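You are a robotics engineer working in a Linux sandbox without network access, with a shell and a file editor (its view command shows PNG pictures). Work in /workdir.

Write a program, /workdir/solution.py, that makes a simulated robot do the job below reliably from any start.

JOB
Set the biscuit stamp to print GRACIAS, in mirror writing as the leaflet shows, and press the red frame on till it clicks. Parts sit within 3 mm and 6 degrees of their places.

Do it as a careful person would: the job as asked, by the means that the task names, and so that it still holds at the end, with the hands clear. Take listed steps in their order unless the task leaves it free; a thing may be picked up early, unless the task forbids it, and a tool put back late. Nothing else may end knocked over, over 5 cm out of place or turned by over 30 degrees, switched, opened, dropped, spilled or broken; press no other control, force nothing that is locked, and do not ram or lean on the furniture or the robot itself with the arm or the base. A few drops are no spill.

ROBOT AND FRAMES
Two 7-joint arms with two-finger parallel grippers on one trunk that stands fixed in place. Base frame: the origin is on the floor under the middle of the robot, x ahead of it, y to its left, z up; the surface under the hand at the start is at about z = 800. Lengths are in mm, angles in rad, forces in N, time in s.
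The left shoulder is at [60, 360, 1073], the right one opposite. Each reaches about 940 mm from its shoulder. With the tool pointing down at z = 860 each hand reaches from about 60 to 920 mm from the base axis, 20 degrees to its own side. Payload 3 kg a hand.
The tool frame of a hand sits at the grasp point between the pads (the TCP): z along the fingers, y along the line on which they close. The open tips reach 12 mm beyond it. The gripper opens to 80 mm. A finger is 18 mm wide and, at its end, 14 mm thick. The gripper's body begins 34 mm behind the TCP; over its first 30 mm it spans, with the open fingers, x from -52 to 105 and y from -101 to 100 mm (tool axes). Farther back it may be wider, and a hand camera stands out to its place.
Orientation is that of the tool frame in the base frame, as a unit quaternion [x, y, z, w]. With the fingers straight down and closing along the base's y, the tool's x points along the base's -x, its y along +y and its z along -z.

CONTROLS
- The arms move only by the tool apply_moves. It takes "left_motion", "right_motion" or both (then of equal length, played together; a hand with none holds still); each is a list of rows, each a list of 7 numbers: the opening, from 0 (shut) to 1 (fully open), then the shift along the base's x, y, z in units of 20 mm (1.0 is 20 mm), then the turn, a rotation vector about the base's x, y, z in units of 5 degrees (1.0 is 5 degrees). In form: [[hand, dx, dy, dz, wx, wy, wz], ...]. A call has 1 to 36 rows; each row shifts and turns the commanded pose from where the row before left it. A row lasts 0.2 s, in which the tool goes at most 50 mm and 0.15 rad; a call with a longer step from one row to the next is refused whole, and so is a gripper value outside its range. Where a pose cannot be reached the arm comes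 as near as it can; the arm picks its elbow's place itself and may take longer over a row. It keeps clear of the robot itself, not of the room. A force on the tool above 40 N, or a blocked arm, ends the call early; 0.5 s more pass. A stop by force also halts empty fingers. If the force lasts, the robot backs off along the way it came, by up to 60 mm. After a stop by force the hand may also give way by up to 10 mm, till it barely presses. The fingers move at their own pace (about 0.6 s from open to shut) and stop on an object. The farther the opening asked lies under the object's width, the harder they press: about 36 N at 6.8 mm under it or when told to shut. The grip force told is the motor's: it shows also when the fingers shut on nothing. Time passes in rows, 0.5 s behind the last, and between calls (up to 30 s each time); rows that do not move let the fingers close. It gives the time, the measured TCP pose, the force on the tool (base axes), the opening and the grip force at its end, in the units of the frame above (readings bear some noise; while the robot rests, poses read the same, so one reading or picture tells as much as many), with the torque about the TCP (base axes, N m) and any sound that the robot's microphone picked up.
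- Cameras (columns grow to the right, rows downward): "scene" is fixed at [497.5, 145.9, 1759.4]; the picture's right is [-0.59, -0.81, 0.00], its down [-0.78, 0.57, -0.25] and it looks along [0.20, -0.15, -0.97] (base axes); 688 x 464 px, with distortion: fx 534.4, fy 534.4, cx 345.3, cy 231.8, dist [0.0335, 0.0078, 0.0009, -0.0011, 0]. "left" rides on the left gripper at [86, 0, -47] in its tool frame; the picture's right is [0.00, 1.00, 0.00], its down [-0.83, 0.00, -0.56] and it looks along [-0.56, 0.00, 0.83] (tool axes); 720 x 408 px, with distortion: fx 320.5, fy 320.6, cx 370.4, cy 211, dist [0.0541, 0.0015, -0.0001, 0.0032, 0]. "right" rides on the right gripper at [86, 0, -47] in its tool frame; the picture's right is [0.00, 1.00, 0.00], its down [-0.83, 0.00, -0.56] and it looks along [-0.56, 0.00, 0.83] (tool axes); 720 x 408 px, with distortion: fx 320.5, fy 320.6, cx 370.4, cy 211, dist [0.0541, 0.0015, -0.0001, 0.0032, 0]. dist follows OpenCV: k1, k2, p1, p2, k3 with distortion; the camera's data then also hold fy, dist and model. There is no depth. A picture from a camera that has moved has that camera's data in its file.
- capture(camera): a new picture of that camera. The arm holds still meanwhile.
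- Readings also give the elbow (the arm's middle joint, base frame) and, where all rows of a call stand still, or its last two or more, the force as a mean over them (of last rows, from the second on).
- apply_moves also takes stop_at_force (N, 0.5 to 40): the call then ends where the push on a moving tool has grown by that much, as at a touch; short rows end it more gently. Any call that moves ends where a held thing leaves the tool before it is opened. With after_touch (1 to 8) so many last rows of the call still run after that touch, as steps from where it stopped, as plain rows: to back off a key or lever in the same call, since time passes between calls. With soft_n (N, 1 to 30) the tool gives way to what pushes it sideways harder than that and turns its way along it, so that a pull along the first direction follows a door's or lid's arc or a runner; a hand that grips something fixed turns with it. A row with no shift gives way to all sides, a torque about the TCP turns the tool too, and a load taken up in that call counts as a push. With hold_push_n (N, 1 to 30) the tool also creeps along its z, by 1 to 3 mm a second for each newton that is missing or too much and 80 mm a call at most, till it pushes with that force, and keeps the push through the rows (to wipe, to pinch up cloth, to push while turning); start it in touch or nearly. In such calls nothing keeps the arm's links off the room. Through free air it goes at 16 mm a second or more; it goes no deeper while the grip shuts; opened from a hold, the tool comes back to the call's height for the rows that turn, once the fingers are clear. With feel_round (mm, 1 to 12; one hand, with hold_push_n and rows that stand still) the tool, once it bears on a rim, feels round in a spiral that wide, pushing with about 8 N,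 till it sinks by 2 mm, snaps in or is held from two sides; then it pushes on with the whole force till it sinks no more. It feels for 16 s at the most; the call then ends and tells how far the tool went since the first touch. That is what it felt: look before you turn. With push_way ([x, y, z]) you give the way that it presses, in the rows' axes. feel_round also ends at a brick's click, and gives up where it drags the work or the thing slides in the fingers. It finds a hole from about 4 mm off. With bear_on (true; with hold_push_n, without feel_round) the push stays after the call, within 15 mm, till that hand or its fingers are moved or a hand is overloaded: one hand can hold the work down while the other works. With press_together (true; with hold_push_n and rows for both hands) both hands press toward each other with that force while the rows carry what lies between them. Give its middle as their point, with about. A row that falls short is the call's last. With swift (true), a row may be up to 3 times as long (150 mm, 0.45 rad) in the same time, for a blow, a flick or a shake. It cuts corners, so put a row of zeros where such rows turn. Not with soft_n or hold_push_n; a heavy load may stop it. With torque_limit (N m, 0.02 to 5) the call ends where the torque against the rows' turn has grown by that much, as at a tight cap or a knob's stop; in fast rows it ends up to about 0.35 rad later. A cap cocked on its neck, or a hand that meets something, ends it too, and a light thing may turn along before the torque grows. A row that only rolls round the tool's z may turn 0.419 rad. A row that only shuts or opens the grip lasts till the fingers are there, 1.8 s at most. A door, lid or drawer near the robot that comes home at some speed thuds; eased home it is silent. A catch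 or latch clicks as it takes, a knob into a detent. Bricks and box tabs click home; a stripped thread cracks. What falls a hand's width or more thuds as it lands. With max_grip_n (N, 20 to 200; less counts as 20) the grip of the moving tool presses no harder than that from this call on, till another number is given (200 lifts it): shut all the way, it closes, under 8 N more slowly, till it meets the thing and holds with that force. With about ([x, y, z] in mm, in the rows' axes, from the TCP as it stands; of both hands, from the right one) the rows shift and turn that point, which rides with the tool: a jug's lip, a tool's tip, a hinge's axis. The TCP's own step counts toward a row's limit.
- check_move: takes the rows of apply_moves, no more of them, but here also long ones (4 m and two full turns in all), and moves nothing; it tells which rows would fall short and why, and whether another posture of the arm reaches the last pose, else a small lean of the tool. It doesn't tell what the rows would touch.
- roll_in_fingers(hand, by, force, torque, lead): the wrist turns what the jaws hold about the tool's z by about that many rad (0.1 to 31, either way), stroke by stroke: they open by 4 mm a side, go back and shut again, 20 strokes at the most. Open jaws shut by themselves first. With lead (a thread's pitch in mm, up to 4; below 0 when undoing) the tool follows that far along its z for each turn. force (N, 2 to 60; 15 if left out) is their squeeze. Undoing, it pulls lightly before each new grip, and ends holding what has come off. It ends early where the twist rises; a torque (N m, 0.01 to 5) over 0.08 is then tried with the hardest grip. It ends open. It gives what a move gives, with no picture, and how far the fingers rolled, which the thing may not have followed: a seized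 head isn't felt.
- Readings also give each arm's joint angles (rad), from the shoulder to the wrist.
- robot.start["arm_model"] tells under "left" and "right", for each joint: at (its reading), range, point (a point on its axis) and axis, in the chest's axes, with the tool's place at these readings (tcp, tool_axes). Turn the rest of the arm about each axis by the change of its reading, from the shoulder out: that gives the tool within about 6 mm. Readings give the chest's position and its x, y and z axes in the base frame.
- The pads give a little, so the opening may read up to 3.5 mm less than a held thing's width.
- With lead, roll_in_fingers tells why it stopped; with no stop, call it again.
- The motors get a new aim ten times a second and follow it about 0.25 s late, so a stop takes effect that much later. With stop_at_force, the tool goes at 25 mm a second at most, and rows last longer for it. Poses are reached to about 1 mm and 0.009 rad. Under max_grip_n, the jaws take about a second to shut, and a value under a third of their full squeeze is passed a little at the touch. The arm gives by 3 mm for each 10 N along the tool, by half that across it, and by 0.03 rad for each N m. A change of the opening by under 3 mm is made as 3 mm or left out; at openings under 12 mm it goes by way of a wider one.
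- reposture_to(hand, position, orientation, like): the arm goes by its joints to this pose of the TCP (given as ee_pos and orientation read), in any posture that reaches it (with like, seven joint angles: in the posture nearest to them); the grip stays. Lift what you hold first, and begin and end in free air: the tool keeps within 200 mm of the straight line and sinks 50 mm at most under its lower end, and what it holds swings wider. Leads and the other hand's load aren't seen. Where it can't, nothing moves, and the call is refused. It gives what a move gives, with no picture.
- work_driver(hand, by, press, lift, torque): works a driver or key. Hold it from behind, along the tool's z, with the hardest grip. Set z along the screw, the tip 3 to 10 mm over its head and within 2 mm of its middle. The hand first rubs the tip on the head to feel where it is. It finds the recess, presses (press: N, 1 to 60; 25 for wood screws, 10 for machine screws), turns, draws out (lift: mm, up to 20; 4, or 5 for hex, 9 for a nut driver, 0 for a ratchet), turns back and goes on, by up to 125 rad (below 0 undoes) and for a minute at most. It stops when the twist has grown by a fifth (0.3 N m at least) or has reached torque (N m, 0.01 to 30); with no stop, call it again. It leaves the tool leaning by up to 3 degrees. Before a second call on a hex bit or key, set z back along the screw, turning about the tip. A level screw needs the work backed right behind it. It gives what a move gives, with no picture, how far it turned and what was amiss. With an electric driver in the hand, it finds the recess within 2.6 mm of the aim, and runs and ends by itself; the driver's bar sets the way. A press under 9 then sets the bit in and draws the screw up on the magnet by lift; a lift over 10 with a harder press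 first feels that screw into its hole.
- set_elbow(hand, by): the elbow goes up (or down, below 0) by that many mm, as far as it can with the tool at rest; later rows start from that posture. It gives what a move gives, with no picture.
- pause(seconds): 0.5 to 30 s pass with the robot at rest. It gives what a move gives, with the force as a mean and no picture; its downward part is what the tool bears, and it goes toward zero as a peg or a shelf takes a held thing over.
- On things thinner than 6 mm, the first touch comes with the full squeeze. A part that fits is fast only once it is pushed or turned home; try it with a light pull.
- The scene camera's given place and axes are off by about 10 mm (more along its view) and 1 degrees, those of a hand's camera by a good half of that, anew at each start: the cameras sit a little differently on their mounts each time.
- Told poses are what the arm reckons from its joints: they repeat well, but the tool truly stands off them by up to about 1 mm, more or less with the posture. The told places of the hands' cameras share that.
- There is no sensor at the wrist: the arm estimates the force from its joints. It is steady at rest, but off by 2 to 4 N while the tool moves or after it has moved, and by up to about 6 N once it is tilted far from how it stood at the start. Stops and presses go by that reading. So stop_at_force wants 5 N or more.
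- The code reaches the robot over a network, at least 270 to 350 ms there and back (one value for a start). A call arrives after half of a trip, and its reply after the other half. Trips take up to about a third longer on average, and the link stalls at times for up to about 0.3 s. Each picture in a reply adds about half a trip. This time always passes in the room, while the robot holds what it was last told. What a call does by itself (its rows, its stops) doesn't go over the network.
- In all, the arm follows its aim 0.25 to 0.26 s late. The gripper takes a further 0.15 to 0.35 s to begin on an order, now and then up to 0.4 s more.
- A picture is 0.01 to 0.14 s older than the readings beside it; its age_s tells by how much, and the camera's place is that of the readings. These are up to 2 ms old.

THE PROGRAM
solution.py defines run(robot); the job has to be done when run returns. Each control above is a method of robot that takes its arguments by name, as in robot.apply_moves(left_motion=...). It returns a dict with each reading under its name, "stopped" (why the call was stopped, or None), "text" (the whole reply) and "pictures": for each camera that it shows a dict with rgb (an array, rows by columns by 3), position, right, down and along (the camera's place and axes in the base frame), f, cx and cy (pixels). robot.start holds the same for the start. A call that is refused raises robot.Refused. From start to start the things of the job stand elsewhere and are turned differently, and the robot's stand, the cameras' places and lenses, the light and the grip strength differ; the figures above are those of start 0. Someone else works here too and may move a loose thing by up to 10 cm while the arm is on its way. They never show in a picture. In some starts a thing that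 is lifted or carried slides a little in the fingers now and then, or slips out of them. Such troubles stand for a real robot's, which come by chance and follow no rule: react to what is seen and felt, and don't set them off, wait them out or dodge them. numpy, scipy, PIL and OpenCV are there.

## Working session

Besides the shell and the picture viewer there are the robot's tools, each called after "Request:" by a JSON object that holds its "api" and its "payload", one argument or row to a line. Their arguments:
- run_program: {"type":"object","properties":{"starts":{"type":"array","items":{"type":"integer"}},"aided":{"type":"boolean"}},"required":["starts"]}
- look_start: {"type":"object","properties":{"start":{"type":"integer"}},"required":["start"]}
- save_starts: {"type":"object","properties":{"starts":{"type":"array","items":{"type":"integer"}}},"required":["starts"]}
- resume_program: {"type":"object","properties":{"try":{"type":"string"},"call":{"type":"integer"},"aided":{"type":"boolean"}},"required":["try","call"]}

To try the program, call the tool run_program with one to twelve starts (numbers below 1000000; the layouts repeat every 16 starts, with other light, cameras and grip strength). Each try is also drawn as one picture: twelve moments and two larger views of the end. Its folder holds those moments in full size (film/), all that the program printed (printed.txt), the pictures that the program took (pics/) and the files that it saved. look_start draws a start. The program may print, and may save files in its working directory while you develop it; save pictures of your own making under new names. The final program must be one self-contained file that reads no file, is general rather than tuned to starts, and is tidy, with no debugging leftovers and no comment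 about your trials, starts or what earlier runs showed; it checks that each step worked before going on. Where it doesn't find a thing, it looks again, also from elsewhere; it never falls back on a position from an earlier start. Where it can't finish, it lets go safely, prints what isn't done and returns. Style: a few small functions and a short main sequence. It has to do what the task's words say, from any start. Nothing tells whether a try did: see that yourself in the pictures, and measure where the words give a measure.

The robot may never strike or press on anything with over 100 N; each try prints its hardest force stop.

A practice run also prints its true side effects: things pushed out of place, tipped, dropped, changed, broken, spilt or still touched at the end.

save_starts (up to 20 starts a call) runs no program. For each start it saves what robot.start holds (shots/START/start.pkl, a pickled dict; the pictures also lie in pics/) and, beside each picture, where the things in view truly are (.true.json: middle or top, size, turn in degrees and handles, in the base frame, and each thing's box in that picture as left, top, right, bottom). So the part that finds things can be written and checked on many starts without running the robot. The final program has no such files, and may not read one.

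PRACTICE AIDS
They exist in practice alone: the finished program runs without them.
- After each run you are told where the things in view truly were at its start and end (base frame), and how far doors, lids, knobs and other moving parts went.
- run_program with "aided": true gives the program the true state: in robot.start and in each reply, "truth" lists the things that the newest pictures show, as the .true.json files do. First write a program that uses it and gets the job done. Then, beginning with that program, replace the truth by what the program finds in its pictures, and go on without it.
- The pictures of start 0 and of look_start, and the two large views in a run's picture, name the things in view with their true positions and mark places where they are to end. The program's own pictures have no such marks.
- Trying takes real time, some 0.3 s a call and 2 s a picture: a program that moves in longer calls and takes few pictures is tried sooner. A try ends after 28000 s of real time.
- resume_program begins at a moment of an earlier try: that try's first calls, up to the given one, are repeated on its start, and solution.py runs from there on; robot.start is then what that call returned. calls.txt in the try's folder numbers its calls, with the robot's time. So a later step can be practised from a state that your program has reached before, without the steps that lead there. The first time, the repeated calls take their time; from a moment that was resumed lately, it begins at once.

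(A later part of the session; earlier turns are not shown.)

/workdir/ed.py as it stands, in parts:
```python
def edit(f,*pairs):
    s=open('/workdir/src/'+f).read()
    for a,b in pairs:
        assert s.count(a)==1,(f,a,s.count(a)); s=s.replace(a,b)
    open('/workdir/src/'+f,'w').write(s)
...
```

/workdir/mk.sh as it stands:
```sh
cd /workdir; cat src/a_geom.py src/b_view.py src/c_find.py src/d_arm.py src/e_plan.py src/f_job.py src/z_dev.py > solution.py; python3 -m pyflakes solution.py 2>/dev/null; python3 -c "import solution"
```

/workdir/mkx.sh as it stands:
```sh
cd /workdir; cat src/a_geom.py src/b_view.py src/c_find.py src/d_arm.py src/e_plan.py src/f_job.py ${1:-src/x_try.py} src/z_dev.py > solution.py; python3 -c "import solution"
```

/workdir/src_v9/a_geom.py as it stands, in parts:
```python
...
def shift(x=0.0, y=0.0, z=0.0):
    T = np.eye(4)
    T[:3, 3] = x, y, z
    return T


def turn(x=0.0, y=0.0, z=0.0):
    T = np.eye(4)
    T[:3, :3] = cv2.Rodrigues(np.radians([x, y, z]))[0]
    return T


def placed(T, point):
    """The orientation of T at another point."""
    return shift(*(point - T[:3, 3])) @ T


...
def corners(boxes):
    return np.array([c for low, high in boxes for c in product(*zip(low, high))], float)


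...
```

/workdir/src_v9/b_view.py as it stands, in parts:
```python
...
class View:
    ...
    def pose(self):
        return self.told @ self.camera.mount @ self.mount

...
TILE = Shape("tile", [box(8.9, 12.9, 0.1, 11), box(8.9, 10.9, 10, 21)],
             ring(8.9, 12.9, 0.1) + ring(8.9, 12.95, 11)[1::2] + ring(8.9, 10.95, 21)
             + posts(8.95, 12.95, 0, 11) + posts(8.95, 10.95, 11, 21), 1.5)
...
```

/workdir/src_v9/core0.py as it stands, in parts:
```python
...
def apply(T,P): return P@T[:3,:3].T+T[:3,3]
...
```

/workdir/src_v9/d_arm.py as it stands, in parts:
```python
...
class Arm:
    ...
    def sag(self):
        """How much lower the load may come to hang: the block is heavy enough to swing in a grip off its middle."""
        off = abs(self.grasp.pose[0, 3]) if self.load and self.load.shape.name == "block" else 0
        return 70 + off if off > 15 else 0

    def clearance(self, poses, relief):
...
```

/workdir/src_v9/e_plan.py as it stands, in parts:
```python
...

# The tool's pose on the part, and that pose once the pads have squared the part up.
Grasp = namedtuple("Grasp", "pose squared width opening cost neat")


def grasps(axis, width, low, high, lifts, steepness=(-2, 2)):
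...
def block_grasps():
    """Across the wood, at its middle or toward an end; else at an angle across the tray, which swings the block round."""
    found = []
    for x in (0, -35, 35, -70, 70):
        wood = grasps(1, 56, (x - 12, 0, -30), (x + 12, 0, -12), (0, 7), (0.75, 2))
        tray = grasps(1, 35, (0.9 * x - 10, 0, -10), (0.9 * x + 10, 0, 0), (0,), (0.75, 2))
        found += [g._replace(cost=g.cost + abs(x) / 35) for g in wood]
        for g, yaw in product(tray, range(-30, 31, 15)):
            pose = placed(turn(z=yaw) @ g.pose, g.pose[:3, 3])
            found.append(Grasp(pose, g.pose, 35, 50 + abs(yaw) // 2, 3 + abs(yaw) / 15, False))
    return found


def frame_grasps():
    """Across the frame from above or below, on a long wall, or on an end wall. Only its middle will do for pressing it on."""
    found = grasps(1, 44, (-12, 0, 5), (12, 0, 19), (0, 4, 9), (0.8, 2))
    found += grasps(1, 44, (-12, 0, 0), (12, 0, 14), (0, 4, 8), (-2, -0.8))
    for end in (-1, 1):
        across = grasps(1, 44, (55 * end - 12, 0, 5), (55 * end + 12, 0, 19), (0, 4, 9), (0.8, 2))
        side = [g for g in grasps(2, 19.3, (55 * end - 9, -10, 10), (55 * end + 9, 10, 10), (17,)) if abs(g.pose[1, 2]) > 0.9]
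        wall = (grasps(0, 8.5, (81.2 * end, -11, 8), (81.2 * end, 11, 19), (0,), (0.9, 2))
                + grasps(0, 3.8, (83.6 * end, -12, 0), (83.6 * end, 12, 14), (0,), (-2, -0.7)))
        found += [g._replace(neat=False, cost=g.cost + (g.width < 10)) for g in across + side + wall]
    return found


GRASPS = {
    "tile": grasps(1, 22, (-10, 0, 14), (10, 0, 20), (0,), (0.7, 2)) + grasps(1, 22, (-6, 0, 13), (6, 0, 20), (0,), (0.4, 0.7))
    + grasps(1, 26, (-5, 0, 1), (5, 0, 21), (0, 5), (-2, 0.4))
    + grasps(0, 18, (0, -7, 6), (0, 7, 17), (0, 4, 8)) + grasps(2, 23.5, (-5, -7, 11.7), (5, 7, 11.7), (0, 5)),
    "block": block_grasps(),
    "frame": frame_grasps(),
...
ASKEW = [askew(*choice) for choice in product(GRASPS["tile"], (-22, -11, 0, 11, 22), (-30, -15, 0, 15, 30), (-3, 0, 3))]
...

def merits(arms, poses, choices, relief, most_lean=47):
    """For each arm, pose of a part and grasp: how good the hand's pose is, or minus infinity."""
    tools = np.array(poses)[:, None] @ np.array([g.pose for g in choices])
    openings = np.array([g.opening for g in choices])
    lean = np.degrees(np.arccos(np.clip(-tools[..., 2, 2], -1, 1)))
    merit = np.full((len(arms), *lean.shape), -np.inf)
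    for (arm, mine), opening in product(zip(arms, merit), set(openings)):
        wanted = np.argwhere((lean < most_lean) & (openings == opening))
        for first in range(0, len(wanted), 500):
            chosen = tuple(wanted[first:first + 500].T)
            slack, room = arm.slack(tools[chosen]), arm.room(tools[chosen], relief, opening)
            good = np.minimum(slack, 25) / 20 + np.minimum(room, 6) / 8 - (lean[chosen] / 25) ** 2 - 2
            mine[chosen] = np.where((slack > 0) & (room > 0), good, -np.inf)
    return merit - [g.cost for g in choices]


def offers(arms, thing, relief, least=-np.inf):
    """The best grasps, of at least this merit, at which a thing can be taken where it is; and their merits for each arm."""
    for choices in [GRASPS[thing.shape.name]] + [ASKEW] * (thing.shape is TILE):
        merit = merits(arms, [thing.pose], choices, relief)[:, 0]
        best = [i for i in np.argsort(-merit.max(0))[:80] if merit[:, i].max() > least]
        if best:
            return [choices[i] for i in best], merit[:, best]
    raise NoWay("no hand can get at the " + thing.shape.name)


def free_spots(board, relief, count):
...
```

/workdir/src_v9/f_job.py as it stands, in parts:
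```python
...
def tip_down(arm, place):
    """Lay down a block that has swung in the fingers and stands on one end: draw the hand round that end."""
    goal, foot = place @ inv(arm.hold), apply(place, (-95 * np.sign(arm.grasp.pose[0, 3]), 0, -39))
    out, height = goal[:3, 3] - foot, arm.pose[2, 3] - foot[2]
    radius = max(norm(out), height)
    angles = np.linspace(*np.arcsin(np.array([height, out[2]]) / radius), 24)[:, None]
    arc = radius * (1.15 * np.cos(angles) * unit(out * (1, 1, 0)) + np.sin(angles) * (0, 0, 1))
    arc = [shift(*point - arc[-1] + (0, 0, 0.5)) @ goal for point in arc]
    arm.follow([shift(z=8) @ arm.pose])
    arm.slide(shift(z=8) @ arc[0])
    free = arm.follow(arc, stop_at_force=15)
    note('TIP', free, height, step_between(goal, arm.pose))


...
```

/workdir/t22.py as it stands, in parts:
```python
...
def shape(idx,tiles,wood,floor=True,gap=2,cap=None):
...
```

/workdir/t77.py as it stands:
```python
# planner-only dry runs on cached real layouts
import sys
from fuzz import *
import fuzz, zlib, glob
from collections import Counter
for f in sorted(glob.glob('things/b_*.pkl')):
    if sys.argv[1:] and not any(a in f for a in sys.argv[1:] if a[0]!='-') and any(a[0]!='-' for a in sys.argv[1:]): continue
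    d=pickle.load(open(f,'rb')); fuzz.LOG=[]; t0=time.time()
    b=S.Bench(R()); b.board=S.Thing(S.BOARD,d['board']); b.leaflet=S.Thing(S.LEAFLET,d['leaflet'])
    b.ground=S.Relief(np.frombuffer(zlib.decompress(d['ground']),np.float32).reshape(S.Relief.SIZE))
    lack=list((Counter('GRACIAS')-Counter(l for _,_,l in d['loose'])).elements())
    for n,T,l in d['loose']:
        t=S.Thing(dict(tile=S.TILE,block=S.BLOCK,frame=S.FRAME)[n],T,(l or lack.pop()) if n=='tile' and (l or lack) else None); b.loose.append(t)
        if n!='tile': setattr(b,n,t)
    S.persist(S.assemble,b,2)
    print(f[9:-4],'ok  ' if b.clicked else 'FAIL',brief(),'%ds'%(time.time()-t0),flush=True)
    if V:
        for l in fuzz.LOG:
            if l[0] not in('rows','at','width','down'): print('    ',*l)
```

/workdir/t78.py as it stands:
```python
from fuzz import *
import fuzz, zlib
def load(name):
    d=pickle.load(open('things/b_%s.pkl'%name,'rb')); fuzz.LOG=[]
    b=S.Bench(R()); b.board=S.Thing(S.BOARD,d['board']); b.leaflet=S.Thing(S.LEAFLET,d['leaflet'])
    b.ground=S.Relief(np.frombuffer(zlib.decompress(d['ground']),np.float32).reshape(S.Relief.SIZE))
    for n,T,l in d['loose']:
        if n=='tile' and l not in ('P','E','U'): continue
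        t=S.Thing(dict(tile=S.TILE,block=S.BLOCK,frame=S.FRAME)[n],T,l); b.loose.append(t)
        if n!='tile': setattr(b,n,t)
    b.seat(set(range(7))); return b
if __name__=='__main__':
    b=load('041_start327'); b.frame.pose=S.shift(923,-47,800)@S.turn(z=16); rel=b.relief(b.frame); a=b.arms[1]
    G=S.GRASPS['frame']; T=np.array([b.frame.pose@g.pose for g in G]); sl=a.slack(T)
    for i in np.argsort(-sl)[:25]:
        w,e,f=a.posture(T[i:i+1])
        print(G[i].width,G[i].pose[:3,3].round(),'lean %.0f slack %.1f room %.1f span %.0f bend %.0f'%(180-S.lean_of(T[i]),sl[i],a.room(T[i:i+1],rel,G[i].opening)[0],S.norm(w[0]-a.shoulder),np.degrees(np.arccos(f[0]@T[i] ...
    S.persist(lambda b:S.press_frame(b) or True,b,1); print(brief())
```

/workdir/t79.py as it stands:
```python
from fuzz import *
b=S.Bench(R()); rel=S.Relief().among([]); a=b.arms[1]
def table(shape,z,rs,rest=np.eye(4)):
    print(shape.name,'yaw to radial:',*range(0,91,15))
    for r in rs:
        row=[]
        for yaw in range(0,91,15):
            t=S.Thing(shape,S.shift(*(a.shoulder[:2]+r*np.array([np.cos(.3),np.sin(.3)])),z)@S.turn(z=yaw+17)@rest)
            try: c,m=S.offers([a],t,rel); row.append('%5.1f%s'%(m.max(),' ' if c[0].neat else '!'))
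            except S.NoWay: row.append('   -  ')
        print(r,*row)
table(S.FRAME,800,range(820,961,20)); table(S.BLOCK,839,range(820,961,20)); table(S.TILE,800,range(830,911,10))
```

```bash
cd /workdir && export OMP_NUM_THREADS=1 OPENBLAS_NUM_THREADS=1; python3 - <<'E'
from ed import *
edit('d_arm.py',
('''        """How much lower the load may come to hang: the block is heavy enough to swing in a grip off its middle."""
        off = abs(self.grasp.pose[0, 3]) if self.load and self.load.shape.name == "block" else 0
        return 70 + off if off > 15 else 0
''','''        return self.grasp.sag if self.load else 0
'''))
edit('e_plan.py',
('''# The tool's pose on the part, and that pose once the pads have squared the part up.
Grasp = namedtuple("Grasp", "pose squared width opening cost neat")
''','''# The tool's pose on the part, and that pose once the pads have squared the part up.
# A long part that is gripped off its middle may swing in the fingers and hang lower, by its sag.
Grasp = namedtuple("Grasp", "pose squared width opening cost neat sag", defaults=[0])
'''),
('''        found += [g._replace(cost=g.cost + abs(x) / 35) for g in wood]
''','''        sag = 70 + abs(x) if x else 0
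        found += [g._replace(cost=g.cost + abs(x) / 35, sag=sag) for g in wood]
'''),
('3 + abs(yaw) / 15, False))','3 + abs(yaw) / 15, False, sag))'),
('''        found += [g._replace(neat=False, cost=g.cost + (g.width < 10)) for g in across + side + wall]
''','''        found += [g._replace(neat=False, cost=g.cost + (g.width < 10)) for g in across + side + wall]
        for g, yaw in product(across, (-20, 0, 20)):
            squared = shift(18 * end) @ g.pose
            found.append(Grasp(placed(turn(z=yaw) @ squared, squared[:3, 3]), squared, 44, 60 + abs(yaw) // 2,
                               g.cost + 3 + abs(yaw) / 15, False, 140))
'''),
('def merits(arms, poses, choices, relief, most_lean=47):\n    """For each arm, pose of a part and grasp: how good the hand\'s pose is, or minus infinity."""',
 'def merits(arms, poses, choices, relief, most_lean=47, strain=0):\n    """For each arm, pose of a part and grasp: how good the hand\'s pose is, or minus infinity."""'),
('mine[chosen] = np.where((slack > 0) & (room > 0), good, -np.inf)','mine[chosen] = np.where((slack > -strain) & (room > 0), good - strain, -np.inf)'),
('''    """The best grasps, of at least this merit, at which a thing can be taken where it is; and their merits for each arm."""
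    for choices in [GRASPS[thing.shape.name]] + [ASKEW] * (thing.shape is TILE):
        merit = merits(arms, [thing.pose], choices, relief)[:, 0]
''','''    """The best grasps, of at least this merit, at which a thing can be taken where it is; and their merits for each arm.

    Only where nothing else will do, the arm is stretched into its margin of reach.
    """
    for strain, choices in product((0, 7), [GRASPS[thing.shape.name]] + [ASKEW] * (thing.shape is TILE)):
        if -strain < least:
            break
        merit = merits(arms, [thing.pose], choices, relief, strain=strain)[:, 0]
'''))
edit('f_job.py',
('''    """Lay down a block that has swung in the fingers and stands on one end: draw the hand round that end."""
    goal, foot = place @ inv(arm.hold), apply(place, (-95 * np.sign(arm.grasp.pose[0, 3]), 0, -39))
''','''    """Lay down a long part that has swung in the fingers and stands on one end: draw the hand round that end."""
    low = arm.load.shape.corners.min(0)
    goal, foot = place @ inv(arm.hold), apply(place, low * (np.sign(arm.grasp.pose[0, 3]), 0, 1))
'''))
E
grep -n "^BLOCK\|^FRAME" -A4 src/b_view.py | head -30; python3 t79.py; python3 t78.py | tail -30
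```

```text
197:BLOCK = stamp([])
198-TRAY = Shape("tray", [box(95, 28, -39, -12), box(81, 17.5, -13, -0.1)], ring(81, 17.5, 0), 3, lambda v: 150 * v.blue)
199:FRAME = Shape("frame", walls(85.5, 22, 77, 12.05, 17.3, 19.3) + walls(85.5, 22, 81.7, 18.2, 0, 18),
200-              ring(85.5, 22, 0) + ring(85.5, 22, 19.3) + posts(85.5, 22, 0, 19.3)
201-              + ring(77, 12.05, 19.3) + ring(77, 12.05, 17.3) + ring(81.7, 18.2, 0), 3)
202-
203-
frame yaw to radial: 0 15 30 45 60 75 90
820  -0.3!  -0.4!  -0.7!  -0.5!  -1.1!  -1.4!  -2.5!
840  -0.8!  -0.8!  -0.6!  -1.2!  -1.5!  -2.4!  -2.4!
860  -0.8!  -1.0!  -1.5!  -1.7!  -2.3!  -2.4!    -  
880  -1.8!  -1.7!  -1.7!  -2.3!  -2.7!    -      -  
900  -1.8!  -2.0!  -3.3!  -7.8!    -      -      -  
920  -3.0!  -3.6!  -6.4! -15.2!    -      -      -  
940  -6.0!  -6.6!  -8.1!    -      -      -      -  
960 -13.8!    -      -      -      -      -      -  
block yaw to radial: 0 15 30 45 60 75 90
820  -1.2   -1.3   -1.2   -1.2   -1.9   -5.3!  -6.7!
840  -1.3   -1.4   -1.7   -2.1   -3.5   -6.6!  -8.7!
860  -2.4   -2.4   -2.2   -3.0   -5.7   -7.6!    -  
880  -2.5   -2.7   -3.1   -4.6   -7.1!    -      -  
900  -3.4   -3.3   -3.8   -5.6   -9.3!    -      -  
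920  -3.8   -4.7   -5.2   -8.5!    -      -      -  
940  -4.6   -5.3  -14.8! -16.8!    -      -      -  
960 -15.0! -14.8!    -      -      -      -      -  
tile yaw to radial: 0 15 30 45 60 75 90
830  -1.4   -1.3   -1.1   -1.6   -1.3   -1.5   -1.6 
840  -1.3   -1.3   -1.6   -2.3   -1.8   -1.4   -1.5 
850  -1.7   -1.8   -2.5   -2.8   -2.5   -1.9   -1.8 
860  -3.2!  -2.8   -2.5   -3.7   -2.5   -2.8   -2.7!
870  -2.6   -2.6   -4.2!  -3.8!  -3.4   -2.7   -2.9 
880  -3.0!  -3.3!  -4.0!  -5.0!  -4.1   -3.4   -2.8 
890 -11.7! -11.0! -12.7! -12.4! -11.5   -4.6! -10.4 
900 -11.1  -12.4! -16.8! -14.3! -12.4! -11.5  -11.5!
910    -      -      -      -      -   -13.6! -12.3!
44 [-76.   0.  28.] lean 20 slack 10.8 room 5.5 span 693 bend 37
44 [-76.   0.  28.] lean 20 slack 10.8 room 5.5 span 693 bend 37
44 [-76.   0.  28.] lean 20 slack 8.6 room 0.1 span 695 bend 39
44 [-75.   0.  23.] lean 20 slack 8.5 room 6.2 span 695 bend 38
44 [-75.   0.  23.] lean 20 slack 8.5 room 6.2 span 695 bend 38
44 [-73.   0.  19.] lean 20 slack 6.7 room 2.5 span 697 bend 38
44 [-73.   0.  19.] lean 20 slack 6.7 room 2.5 span 697 bend 38
44 [-75.   0.  23.] lean 20 slack 6.3 room -4.6 span 698 bend 39
44 [-76.   0.  28.] lean 20 slack 5.3 room 12.0 span 699 bend 42
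44 [-76.   0.  28.] lean 20 slack 5.3 room 12.0 span 699 bend 42
44 [-73.   0.  19.] lean 20 slack 4.5 room -8.3 span 699 bend 40
44 [-75.   0.  20.] lean 30 slack 3.5 room -6.1 span 683 bend 28
44 [-75.   0.  20.] lean 30 slack 3.5 room -16.2 span 683 bend 28
44 [-77.   0.  23.] lean 30 slack 3.3 room -12.7 span 681 bend 27
44 [-77.   0.  23.] lean 30 slack 3.3 room -2.5 span 681 bend 27
44 [-75.   0.  23.] lean 20 slack 3.1 room 7.3 span 701 bend 42
44 [-75.   0.  23.] lean 20 slack 3.1 room 7.3 span 701 bend 42
44 [-79.   0.  28.] lean 30 slack 3.0 room 2.0 span 678 bend 27
44 [-79.   0.  28.] lean 30 slack 3.0 room -8.4 span 678 bend 27
44 [-73.   0.  19.] lean 20 slack 1.3 room 3.5 span 703 bend 42
44 [-73.   0.  19.] lean 20 slack 1.3 room 3.5 span 703 bend 42
44 [-57.   0.  20.] lean 30 slack -0.1 room -19.4 span 692 bend 24
44 [-57.   0.  20.] lean 30 slack -0.1 room -19.4 span 692 bend 24
44 [-59.   0.  23.] lean 30 slack -0.5 room -15.9 span 690 bend 24
44 [-59.   0.  23.] lean 30 slack -0.5 room -15.9 span 690 bend 24
 f!~ f
```

```bash
cd /workdir && export OMP_NUM_THREADS=1 OPENBLAS_NUM_THREADS=1; python3 t77.py; timeout 200 python3 fuzz.py 3 5 8 11 19 29 32 35 51 53 58 | cut -c1-170; python3 mkfinal.py && python3 -c "import solution" && cp solution.py final_v3.py && cp -r src src_v10
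```

```text
034_start209 ok    G R A~ A C I A S~ S f 4s
034_start214 ok    G R A C I d:A A S~ S~/ S f 8s
035_start231 ok    G R A C!~ C I A!~ A~ A~/ A S f!~ f 9s
035_start236 ok    G R~ R A C~ C I d:A A!~ A S f 7s
041_start326 ok    G R A C I d:A A S~ S~/ S f!~ f 7s
041_start327 ok    G R A C!~ C I A!~ A~ A~/ A S f!~ f 9s
041_start331 ok    b G!~ G~/ G R A d:C C I A S f 8s
041_start333 ok    b G R A C I~ I d:A A~ A~/ A S f 8s
3 ok   rev 623,84 blk 771,73,28  b G R A C~/ C d:I I A S f 7s
5 ok       733,-62 blk 578,-44,-171  b d:G d:G d:G G!~ G R A!~ A d:C d:C d:C r:I I!~/ C~ C~/ C I~/ I A d:S S~ S~/ S f 30s
8 ok   rev 728,21 blk 669,20,90  G R!~ R A~ A~ A C I A S f!~ f 7s
11 ok   rev 659,58 blk 845,127,23  b G R~ R A C~ C~/ C I A~ A~/ A S f 9s
19 ok   rev 719,15 blk 659,20,90  G R A~ A!~ A C~ C d:I I~ I A S~ S f!~ f 13s
29 ok   rev 660,47 blk 853,-13,70  b/ G~ G~/ G R A C I A S f 6s
32 ok   rev 670,29 blk 773,59,174  b! G R A C I A S~ S~/ S f!~ f 7s
35 ok   rev 654,101 blk 844,37,81  b! G R A C I A S f 3s
51 ok       662,-106 blk 491,-152,-35  b G r:b b R~/ R A C I~ I A~ A S f 9s
53 FAIL rev 690,23 blk 821,-40,147  b d:G d:G [no hand can get at a part] [no hand can get at a part] 16s
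58 FAIL rev 713,11 blk 892,67,55  d:G d:G [no hand can get at a part] [no hand can get at a part] 13s
undefined set()
1759 lines, longest 130
```

Request:
{"api": "run_program", "payload": {
  "starts": [407,400,401,402,403,414]
}}

```text
start 407: the program ran to its end; ended at 686 s after 273 calls; force stops 0; side effects: none; picture: runs/044_start407/film.png
truly, at the start (base frame, mm): stamp block middle [630.0, 70.0, 831.0], turned 90.0 degrees; letter g tile middle [729.0, 344.0, 812.0], turned -104.0 degrees; letter r tile middle [718.0, -71.0, 824.0], turned -175.0 degrees; letter a tile middle [536.0, 198.0, 809.0], turned 155.0 degrees; letter c tile middle [571.0, -123.0, 824.0], turned 171.0 degrees; letter i tile middle [724.0, 223.0, 824.0], turned -110.0 degrees; letter a tile middle [774.0, -135.0, 824.0], turned 171.0 degrees; letter s tile middle [768.0, 242.0, 824.0], turned 94.0 degrees; stamp frame middle [866.0, -12.0, 818.0], turned 14.0 degrees; stamp leaflet middle [422.0, 56.0, 933.0], turned 89.0 degrees; weighing scale middle [512.0, -350.0, 858.0], turned -90.0 degrees; letter p tile middle [710.0, 260.0, 824.0], turned -88.0 degrees; dough ball middle [653.0, 355.0, 820.0]; dough block middle [475.0, 359.0, 811.0]; scale tare key middle [384.0, -390.0, 865.0], slid to -0.0 (shut 0.0, open 2.0); small green board middle [690.0, 70.0, 806.0], turned 90.0 degrees
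truly, at the end (base frame, mm): stamp block middle [631.0, 70.0, 831.0], turned 90.0 degrees; letter g tile middle [631.0, 135.0, 854.0], turned 90.0 degrees; letter r tile middle [631.0, 113.0, 854.0], turned 89.0 degrees; letter a tile middle [631.0, 25.0, 854.0], turned 90.0 degrees; letter c tile middle [631.0, 69.0, 854.0], turned 90.0 degrees; letter i tile middle [631.0, 48.0, 854.0], turned 89.0 degrees; letter a tile middle [631.0, 91.0, 854.0], turned 89.0 degrees; letter s tile middle [630.0, 3.0, 854.0], turned 90.0 degrees; stamp frame middle [631.0, 70.0, 848.0], turned 90.0 degrees; dough ball middle [622.0, 515.0, 819.0]; dough ball middle [647.0, 433.0, 820.0]; dough ball middle [578.0, 443.0, 817.0]; weighing scale middle [512.0, -350.0, 858.0], turned -90.0 degrees; dough ball middle [545.0, 535.0, 819.0]; dough ball middle [666.0, 565.0, 818.0]; dough ball middle [601.0, 591.0, 820.0]
truly, parts that move: scale tare key slides from 0 (shut) to 2 (open) mm: -0 at the start, -0 to -0 on the way, -0 at the end
Trouble: the tile is not where it was
Done: the word is set and the frame has clicked on.

start 400: the program ran to its end; ended at 458 s after 208 calls; force stops 0; side effects: none; picture: runs/044_start400/film.png
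truly, at the start (base frame, mm): stamp block middle [766.0, -18.0, 831.0], turned -89.0 degrees; letter g tile middle [681.0, -268.0, 812.0], turned -39.0 degrees; letter r tile middle [674.0, 102.0, 824.0], turned 56.0 degrees; letter a tile middle [700.0, -296.0, 812.0], turned -95.0 degrees; letter c tile middle [811.0, 113.0, 824.0], turned -89.0 degrees; letter i tile middle [792.0, -190.0, 824.0], turned -89.0 degrees; letter a tile middle [592.0, 28.0, 824.0], turned 69.0 degrees; letter s tile middle [648.0, -125.0, 824.0], turned -7.0 degrees; stamp frame middle [533.0, 171.0, 816.0], turned 37.0 degrees; letter p tile middle [689.0, -209.0, 824.0], turned 93.0 degrees; wooden biscuit press middle [615.0, 455.0, 843.0], turned 90.0 degrees; letter u tile middle [678.0, 171.0, 824.0], turned -87.0 degrees; dough ball middle [747.0, -305.0, 820.0]; white thread middle [664.0, -408.0, 801.0]; small green board middle [706.0, -19.0, 806.0], turned -89.0 degrees; dough ball middle [753.0, -382.0, 820.0]
truly, at the end (base frame, mm): stamp block middle [766.0, -18.0, 831.0], turned -89.0 degrees; letter g tile middle [767.0, -84.0, 854.0], turned -89.0 degrees; letter r tile middle [767.0, -62.0, 854.0], turned -89.0 degrees; letter a tile middle [766.0, 26.0, 854.0], turned -89.0 degrees; letter c tile middle [766.0, -19.0, 854.0], turned -89.0 degrees; letter i tile middle [766.0, 4.0, 854.0], turned -89.0 degrees; letter a tile middle [766.0, -40.0, 854.0], turned -89.0 degrees; letter s tile middle [765.0, 48.0, 854.0], turned -89.0 degrees; stamp frame middle [766.0, -18.0, 848.0], turned -89.0 degrees; wooden biscuit press middle [615.0, 455.0, 843.0], turned 90.0 degrees; dough ball middle [734.0, -515.0, 818.0]; white thread middle [664.0, -408.0, 801.0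]; dough ball middle [778.0, -465.0, 819.0]; dough ball middle [753.0, -382.0, 820.0]; dough ball middle [799.0, -540.0, 820.0]; dough ball middle [774.0, -629.0, 819.0]
Done: the word is set and the frame has clicked on.

start 401: the program ran to its end; ended at 527 s after 227 calls; force stops 0; side effects: none; picture: runs/044_start401/film.png
truly, at the start (base frame, mm): stamp block middle [530.0, 70.0, 831.0], turned 90.0 degrees; letter g tile middle [596.0, 144.0, 824.0], turned -72.0 degrees; letter r tile middle [455.0, 25.0, 824.0], turned 174.0 degrees; letter a tile middle [456.0, 241.0, 824.0], turned -69.0 degrees; letter c tile middle [659.0, -109.0, 824.0], turned 139.0 degrees; letter i tile middle [630.0, 330.0, 812.0], turned 10.0 degrees; letter a tile middle [662.0, 17.0, 824.0], turned 103.0 degrees; letter s tile middle [478.0, 307.0, 812.0], turned -177.0 degrees; stamp frame middle [768.0, 139.0, 818.0], turned 131.0 degrees; letter u tile middle [615.0, -120.0, 824.0], turned 93.0 degrees; letter e tile middle [530.0, -65.0, 824.0], turned 89.0 degrees; letter p tile middle [610.0, 260.0, 824.0], turned -88.0 degrees; weighing scale middle [412.0, -350.0, 858.0], turned -90.0 degrees; dough ball middle [553.0, 355.0, 820.0]; wooden biscuit press middle [685.0, -405.0, 843.0], turned -90.0 degrees; dough ball middle [547.0, 433.0, 820.0]
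truly, at the end (base frame, mm): stamp block middle [530.0, 70.0, 831.0], turned 90.0 degrees; letter g tile middle [530.0, 136.0, 854.0], turned 90.0 degrees; letter r tile middle [531.0, 114.0, 854.0], turned 89.0 degrees; letter a tile middle [531.0, 26.0, 854.0], turned 89.0 degrees; letter c tile middle [530.0, 70.0, 854.0], turned 89.0 degrees; letter i tile middle [531.0, 48.0, 854.0], turned -90.0 degrees; letter a tile middle [531.0, 92.0, 854.0], turned 89.0 degrees; letter s tile middle [530.0, 4.0, 854.0], turned 90.0 degrees; stamp frame middle [530.0, 70.0, 848.0], turned 90.0 degrees; wooden biscuit press middle [685.0, -405.0, 843.0], turned -90.0 degrees; dough ball middle [547.0, 433.0, 820.0]; dough ball middle [566.0, 565.0, 818.0]; dough ball middle [522.0, 515.0, 819.0]; dough ball middle [553.0, 355.0, 820.0]; dough ball middle [478.0, 443.0, 817.0]; dough ball middle [501.0, 591.0, 820.0]
Trouble: the tile is not where it was
Done: the word is set and the frame has clicked on.

start 402: the program ran to its end; ended at 573 s after 261 calls; force stops 0; side effects: none; picture: runs/044_start402/film.png
truly, at the start (base frame, mm): stamp block middle [770.0, -120.0, 831.0], turned -90.0 degrees; letter g tile middle [659.0, -208.0, 824.0], turned 142.0 degrees; letter r tile middle [659.0, 35.0, 824.0], turned -84.0 degrees; letter a tile middle [811.0, -364.0, 812.0], turned -154.0 degrees; letter c tile middle [825.0, -75.0, 824.0], turned -23.0 degrees; letter i tile middle [842.0, -255.0, 824.0], turned 23.0 degrees; letter a tile middle [575.0, 77.0, 824.0], turned 14.0 degrees; letter s tile middle [623.0, -327.0, 824.0], turned -22.0 degrees; stamp frame middle [538.0, -39.0, 818.0], turned 55.0 degrees; letter u tile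 middle [685.0, 70.0, 824.0], turned -87.0 degrees; wooden biscuit press middle [615.0, 355.0, 843.0], turned 90.0 degrees; letter e tile middle [770.0, 15.0, 824.0], turned -91.0 degrees; letter p tile middle [690.0, -310.0, 824.0], turned 92.0 degrees; weighing scale middle [888.0, 300.0, 858.0], turned 90.0 degrees; small green board middle [710.0, -120.0, 806.0], turned -90.0 degrees; dough ball middle [747.0, -405.0, 820.0]
truly, at the end (base frame, mm): stamp block middle [779.0, -119.0, 831.0], turned -90.0 degrees; letter g tile middle [779.0, -185.0, 854.0], turned -90.0 degrees; letter r tile middle [779.0, -163.0, 854.0], turned -90.0 degrees; letter a tile middle [779.0, -75.0, 854.0], turned -90.0 degrees; letter c tile middle [779.0, -119.0, 854.0], turned -90.0 degrees; letter i tile middle [779.0, -96.0, 854.0], turned 90.0 degrees; letter a tile middle [779.0, -141.0, 854.0], turned -90.0 degrees; letter s tile middle [779.0, -52.0, 854.0], turned -90.0 degrees; stamp frame middle [779.0, -119.0, 848.0], turned 90.0 degrees; wooden biscuit press middle [615.0, 355.0, 843.0], turned 90.0 degrees; white thread middle [664.0, -508.0, 801.0]; dough ball middle [753.0, -482.0, 820.0]; dough ball middle [747.0, -405.0, 820.0]; letter p tile middle [690.0, -310.0, 824.0], turned 92.0 degrees; dough ball middle [734.0, -615.0, 818.0]; dough ball middle [778.0, -565.0, 819.0]
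Trouble: the tile slipped out of the fingers
Done: the word is set and the frame has clicked on.

start 403: the program ran to its end; ended at 765 s after 302 calls; force stops 1, the hardest at 41 N; side effects: none; picture: runs/044_start403/film.png
truly, at the start (base frame, mm): stamp block middle [720.0, -70.0, 831.0], turned -90.0 degrees; letter g tile middle [597.0, -128.0, 824.0], turned -117.0 degrees; letter r tile middle [823.0, 33.0, 809.0], turned -25.0 degrees; letter a tile middle [689.0, -233.0, 824.0], turned 71.0 degrees; letter c tile middle [532.0, 110.0, 824.0], turned -32.0 degrees; letter i tile middle [579.0, -320.0, 812.0], turned 88.0 degrees; letter a tile middle [733.0, 133.0, 824.0], turned 103.0 degrees; letter s tile middle [748.0, -281.0, 824.0], turned -73.0 degrees; stamp frame middle [499.0, -145.0, 816.0], turned 88.0 degrees; letter p tile middle [640.0, -260.0, 824.0], turned 92.0 degrees; letter u tile middle [635.0, 120.0, 824.0], turned -87.0 degrees; small green board middle [660.0, -70.0, 806.0], turned -90.0 degrees; dough ball middle [697.0, -355.0, 820.0]; wooden biscuit press middle [565.0, 405.0, 843.0], turned 90.0 degrees; dough ball middle [703.0, -432.0, 820.0]; letter e tile middle [720.0, 65.0, 824.0], turned -91.0 degrees
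truly, at the end (base frame, mm): stamp block middle [723.0, -71.0, 831.0], turned -90.0 degrees; letter g tile middle [724.0, -137.0, 854.0], turned -90.0 degrees; letter r tile middle [723.0, -115.0, 854.0], turned -91.0 degrees; letter a tile middle [724.0, -93.0, 854.0], turned -90.0 degrees; letter c tile middle [724.0, -71.0, 854.0], turned -90.0 degrees; letter i tile middle [724.0, -49.0, 854.0], turned 90.0 degrees; letter a tile middle [724.0, -27.0, 854.0], turned -90.0 degrees; letter s tile middle [724.0, -5.0, 854.0], turned -90.0 degrees; stamp frame middle [723.0, -71.0, 848.0], turned -90.0 degrees; wooden biscuit press middle [565.0, 405.0, 843.0], turned 90.0 degrees; dough ball middle [703.0, -432.0, 820.0]; white thread middle [614.0, -458.0, 801.0]; dough ball middle [684.0, -565.0, 818.0]; dough ball middle [728.0, -515.0, 819.0]; dough ball middle [697.0, -355.0, 820.0]; dough ball middle [772.0, -443.0, 817.0]
truly, parts that move: scale power key slides from 0 (shut) to 2 (open) mm: -0 at the start, -0 to -0 on the way, -0 at the end
Trouble: the tile is not where it was
Done: the word is set and the frame has clicked on.

start 414: the program ran to its end; ended at 505 s after 222 calls; force stops 0; side effects: none; picture: runs/044_start414/film.png
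truly, at the start (base frame, mm): stamp block middle [624.0, -41.0, 831.0], turned 102.0 degrees; letter g tile middle [899.0, -175.0, 824.0], turned 152.0 degrees; letter r tile middle [891.0, 94.0, 824.0], turned -80.0 degrees; letter a tile middle [757.0, -115.0, 824.0], turned -7.0 degrees; letter c tile middle [729.0, 64.0, 824.0], turned -115.0 degrees; letter i tile middle [719.0, -101.0, 824.0], turned -91.0 degrees; letter a tile middle [721.0, 127.0, 824.0], turned -109.0 degrees; letter s tile middle [847.0, -261.0, 812.0], turned -150.0 degrees; stamp frame middle [605.0, -253.0, 817.0], turned -178.0 degrees; letter p tile middle [740.0, -210.0, 824.0], turned 92.0 degrees; white thread middle [714.0, -408.0, 801.0]; dough ball middle [797.0, -305.0, 820.0]; letter u tile middle [735.0, 170.0, 824.0], turned -87.0 degrees; wooden biscuit press middle [665.0, 455.0, 843.0], turned 90.0 degrees; dough ball middle [803.0, -382.0, 820.0]; dough ball middle [828.0, -465.0, 819.0]
truly, at the end (base frame, mm): stamp block middle [662.0, -39.0, 831.0], turned 90.0 degrees; letter g tile middle [662.0, -104.0, 854.0], turned -91.0 degrees; letter r tile middle [661.0, -82.0, 854.0], turned -90.0 degrees; letter a tile middle [662.0, 5.0, 854.0], turned -90.0 degrees; letter c tile middle [662.0, -38.0, 854.0], turned -90.0 degrees; letter i tile middle [662.0, -16.0, 854.0], turned -90.0 degrees; letter a tile middle [662.0, -60.0, 854.0], turned -90.0 degrees; letter s tile middle [662.0, 28.0, 854.0], turned -90.0 degrees; stamp frame middle [662.0, -39.0, 848.0], turned -90.0 degrees; wooden biscuit press middle [665.0, 455.0, 843.0], turned 90.0 degrees; white thread middle [714.0, -408.0, 801.0]; dough ball middle [784.0, -515.0, 818.0]; dough ball middle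 [803.0, -382.0, 820.0]; dough ball middle [828.0, -465.0, 819.0]; dough ball middle [849.0, -540.0, 820.0]; dough ball middle [797.0, -305.0, 820.0]
Trouble: the tile is not where it was
Done: the word is set and the frame has clicked on.
```

Request:
{"api": "save_starts", "payload": {
  "starts": [407]
}}

```text
shots/407: start.pkl, pics/000_scene.true.json, pics/000_right.true.json, pics/000_left.true.json
```

```bash
cd /workdir; ls runs/043_start407/pics | grep scene.png | head -4; n=$(ls runs/043_start407/pics | grep scene.png | sed -n 3p | cut -c1-3 | sed 's/^0*//'); sed -n "$((n-7)),$((n+3))p" runs/043_start407/calls.txt
```

```text
000_scene.png
004_scene.png
259_scene.png
293_scene.png
252 602.5 s capture
253 610.4 s apply_moves
254 610.9 s capture
255 611.4 s capture
256 612.0 s capture
257 617.8 s apply_moves
258 618.2 s capture
259 622.6 s apply_moves
260 623.0 s capture
261 628.1 s apply_moves
262 628.5 s capture
```

```bash
cd /workdir && export OMP_NUM_THREADS=1 OPENBLAS_NUM_THREADS=1; python3 -c "
import pickle
s=pickle.load(open('shots/407/start.pkl','rb')); pickle.dump(dict(start=s,log=[]),open('runs/043_start407/log.pkl','wb'))"; echo "043_start407 610.4" >> resume.txt; sh mk.sh; cat resume.txt
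```

```text
025_start1 1086.5
025_start2 880.5
025_start4 1186.3
025_start11 1431.2
041_start317 154.8
043_start407 610.4
```

Request:
{"api": "resume_program", "payload": {
  "try": "043_start407",
  "call": 253
}}

```text
start 407: the program ran to its end; ended at 795 s after 67 calls; force stops 0; side effects: none; picture: runs/046_start407/film.png
truly, at the start (base frame, mm): stamp block middle [630.0, 70.0, 831.0], turned 90.0 degrees; letter g tile middle [729.0, 344.0, 812.0], turned -104.0 degrees; letter r tile middle [718.0, -71.0, 824.0], turned -175.0 degrees; letter a tile middle [536.0, 198.0, 809.0], turned 155.0 degrees; letter c tile middle [571.0, -123.0, 824.0], turned 171.0 degrees; letter i tile middle [724.0, 223.0, 824.0], turned -110.0 degrees; letter a tile middle [774.0, -135.0, 824.0], turned 171.0 degrees; letter s tile middle [768.0, 242.0, 824.0], turned 94.0 degrees; stamp frame middle [866.0, -12.0, 818.0], turned 14.0 degrees; stamp leaflet middle [422.0, 56.0, 933.0], turned 89.0 degrees; weighing scale middle [512.0, -350.0, 858.0], turned -90.0 degrees; letter p tile middle [710.0, 260.0, 824.0], turned -88.0 degrees; dough ball middle [653.0, 355.0, 820.0]; dough block middle [475.0, 359.0, 811.0]; scale tare key middle [384.0, -390.0, 865.0], slid to -0.0 (shut 0.0, open 2.0); small green board middle [690.0, 70.0, 806.0], turned 90.0 degrees
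truly, at the end (base frame, mm): stamp block middle [632.0, 71.0, 831.0], turned 90.0 degrees; letter g tile middle [632.0, 136.0, 854.0], turned 90.0 degrees; letter r tile middle [632.0, 114.0, 854.0], turned 90.0 degrees; letter a tile middle [632.0, 26.0, 854.0], turned 91.0 degrees; letter c tile middle [632.0, 71.0, 854.0], turned 90.0 degrees; letter i tile middle [632.0, 49.0, 854.0], turned 90.0 degrees; letter a tile middle [632.0, 92.0, 854.0], turned 90.0 degrees; letter s tile middle [632.0, 5.0, 854.0], turned 90.0 degrees; stamp frame middle [632.0, 71.0, 848.0], turned 90.0 degrees; dough ball middle [622.0, 515.0, 819.0]; dough ball middle [647.0, 433.0, 820.0]; dough ball middle [578.0, 443.0, 817.0]; weighing scale middle [512.0, -350.0, 858.0], turned -90.0 degrees; dough ball middle [545.0, 535.0, 819.0]; dough ball middle [666.0, 565.0, 818.0]; dough ball middle [601.0, 591.0, 820.0]
truly, parts that move: scale tare key slides from 0 (shut) to 2 (open) mm: -0 at the start, -0 to -0 on the way, -0 at the end
Done: the word is set and the frame has clicked on.
```

```bash
cd /workdir && cp final_v3.py solution.py; cut -c1-170 runs/046_start407/notes.txt
```

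```text
29/12 678s survey block 0.78 [-0.5 60.3 38.9 0.5 -0.2 0.0]
29/12 678s survey frame 0.78 [-117.4 -232.7 -11.8 0.2 0.2 106.3]
29/12 678s   spot [194.0 193.0 2.4] 0.62
29/12 678s SURVEY PEU (0 1 2 3 4 5 6)
32/13 703s track block 0.85 [0.1 -0.1 -0.0 0.0 -0.0 -0.0] 1.05
32/13 703s PLAN frame right (44 60 3.36 False 140) 19.96 20.09 False
35/14 717s track frame 0.80 [0.2 0.8 -0.0 0.0 0.0 0.0] 0.14
37/14 722s at True [-0.3 0.2 -0.0 0.2 -0.1 -0.0]
38/14 724s width 43.50 44
42/14 744s down True [0.5 0.0 0.8 0.1 0.1 -0.3]
45/15 747s track frame 0.82 [-0.4 0.6 -0.0 0.0 -0.0 0.0] 0.31
45/15 747s PLAN frame right (44 56 0.36 True 0) 0.31 1.05 True
47/16 749s track frame 0.79 [-0.1 -0.9 -0.0 -0.0 -0.0 -0.0] 0.30
49/16 754s at True [0.2 -0.3 0.0 -0.1 0.0 0.0]
50/16 756s width 43.20 44
53/17 760s load 0.61 [-0.2 0.1 0.5 0.8 0.0 0.0] alt 0.60 [-0.2 0.6 0.1] 0.61
53/17 760s track block 0.73 [-0.2 0.2 0.0 -0.0 -0.1 0.0] 0.98
58/17 772s MATE 0 [0.0 0.0] [0.4 -0.5 0.8 -0.6 -0.1 0.2]
59/17 776s   ! apply_moves None (heard: snap)
59/17 776s PRESS 30 True [1.1 1.2 -1.0 -0.1 -1.1 0.2]
66/18 788s track frame 0.65 [1.8 0.5 -0.1 0.0 0.0 0.0] 1.00
67/18 794s peak MB 575
```

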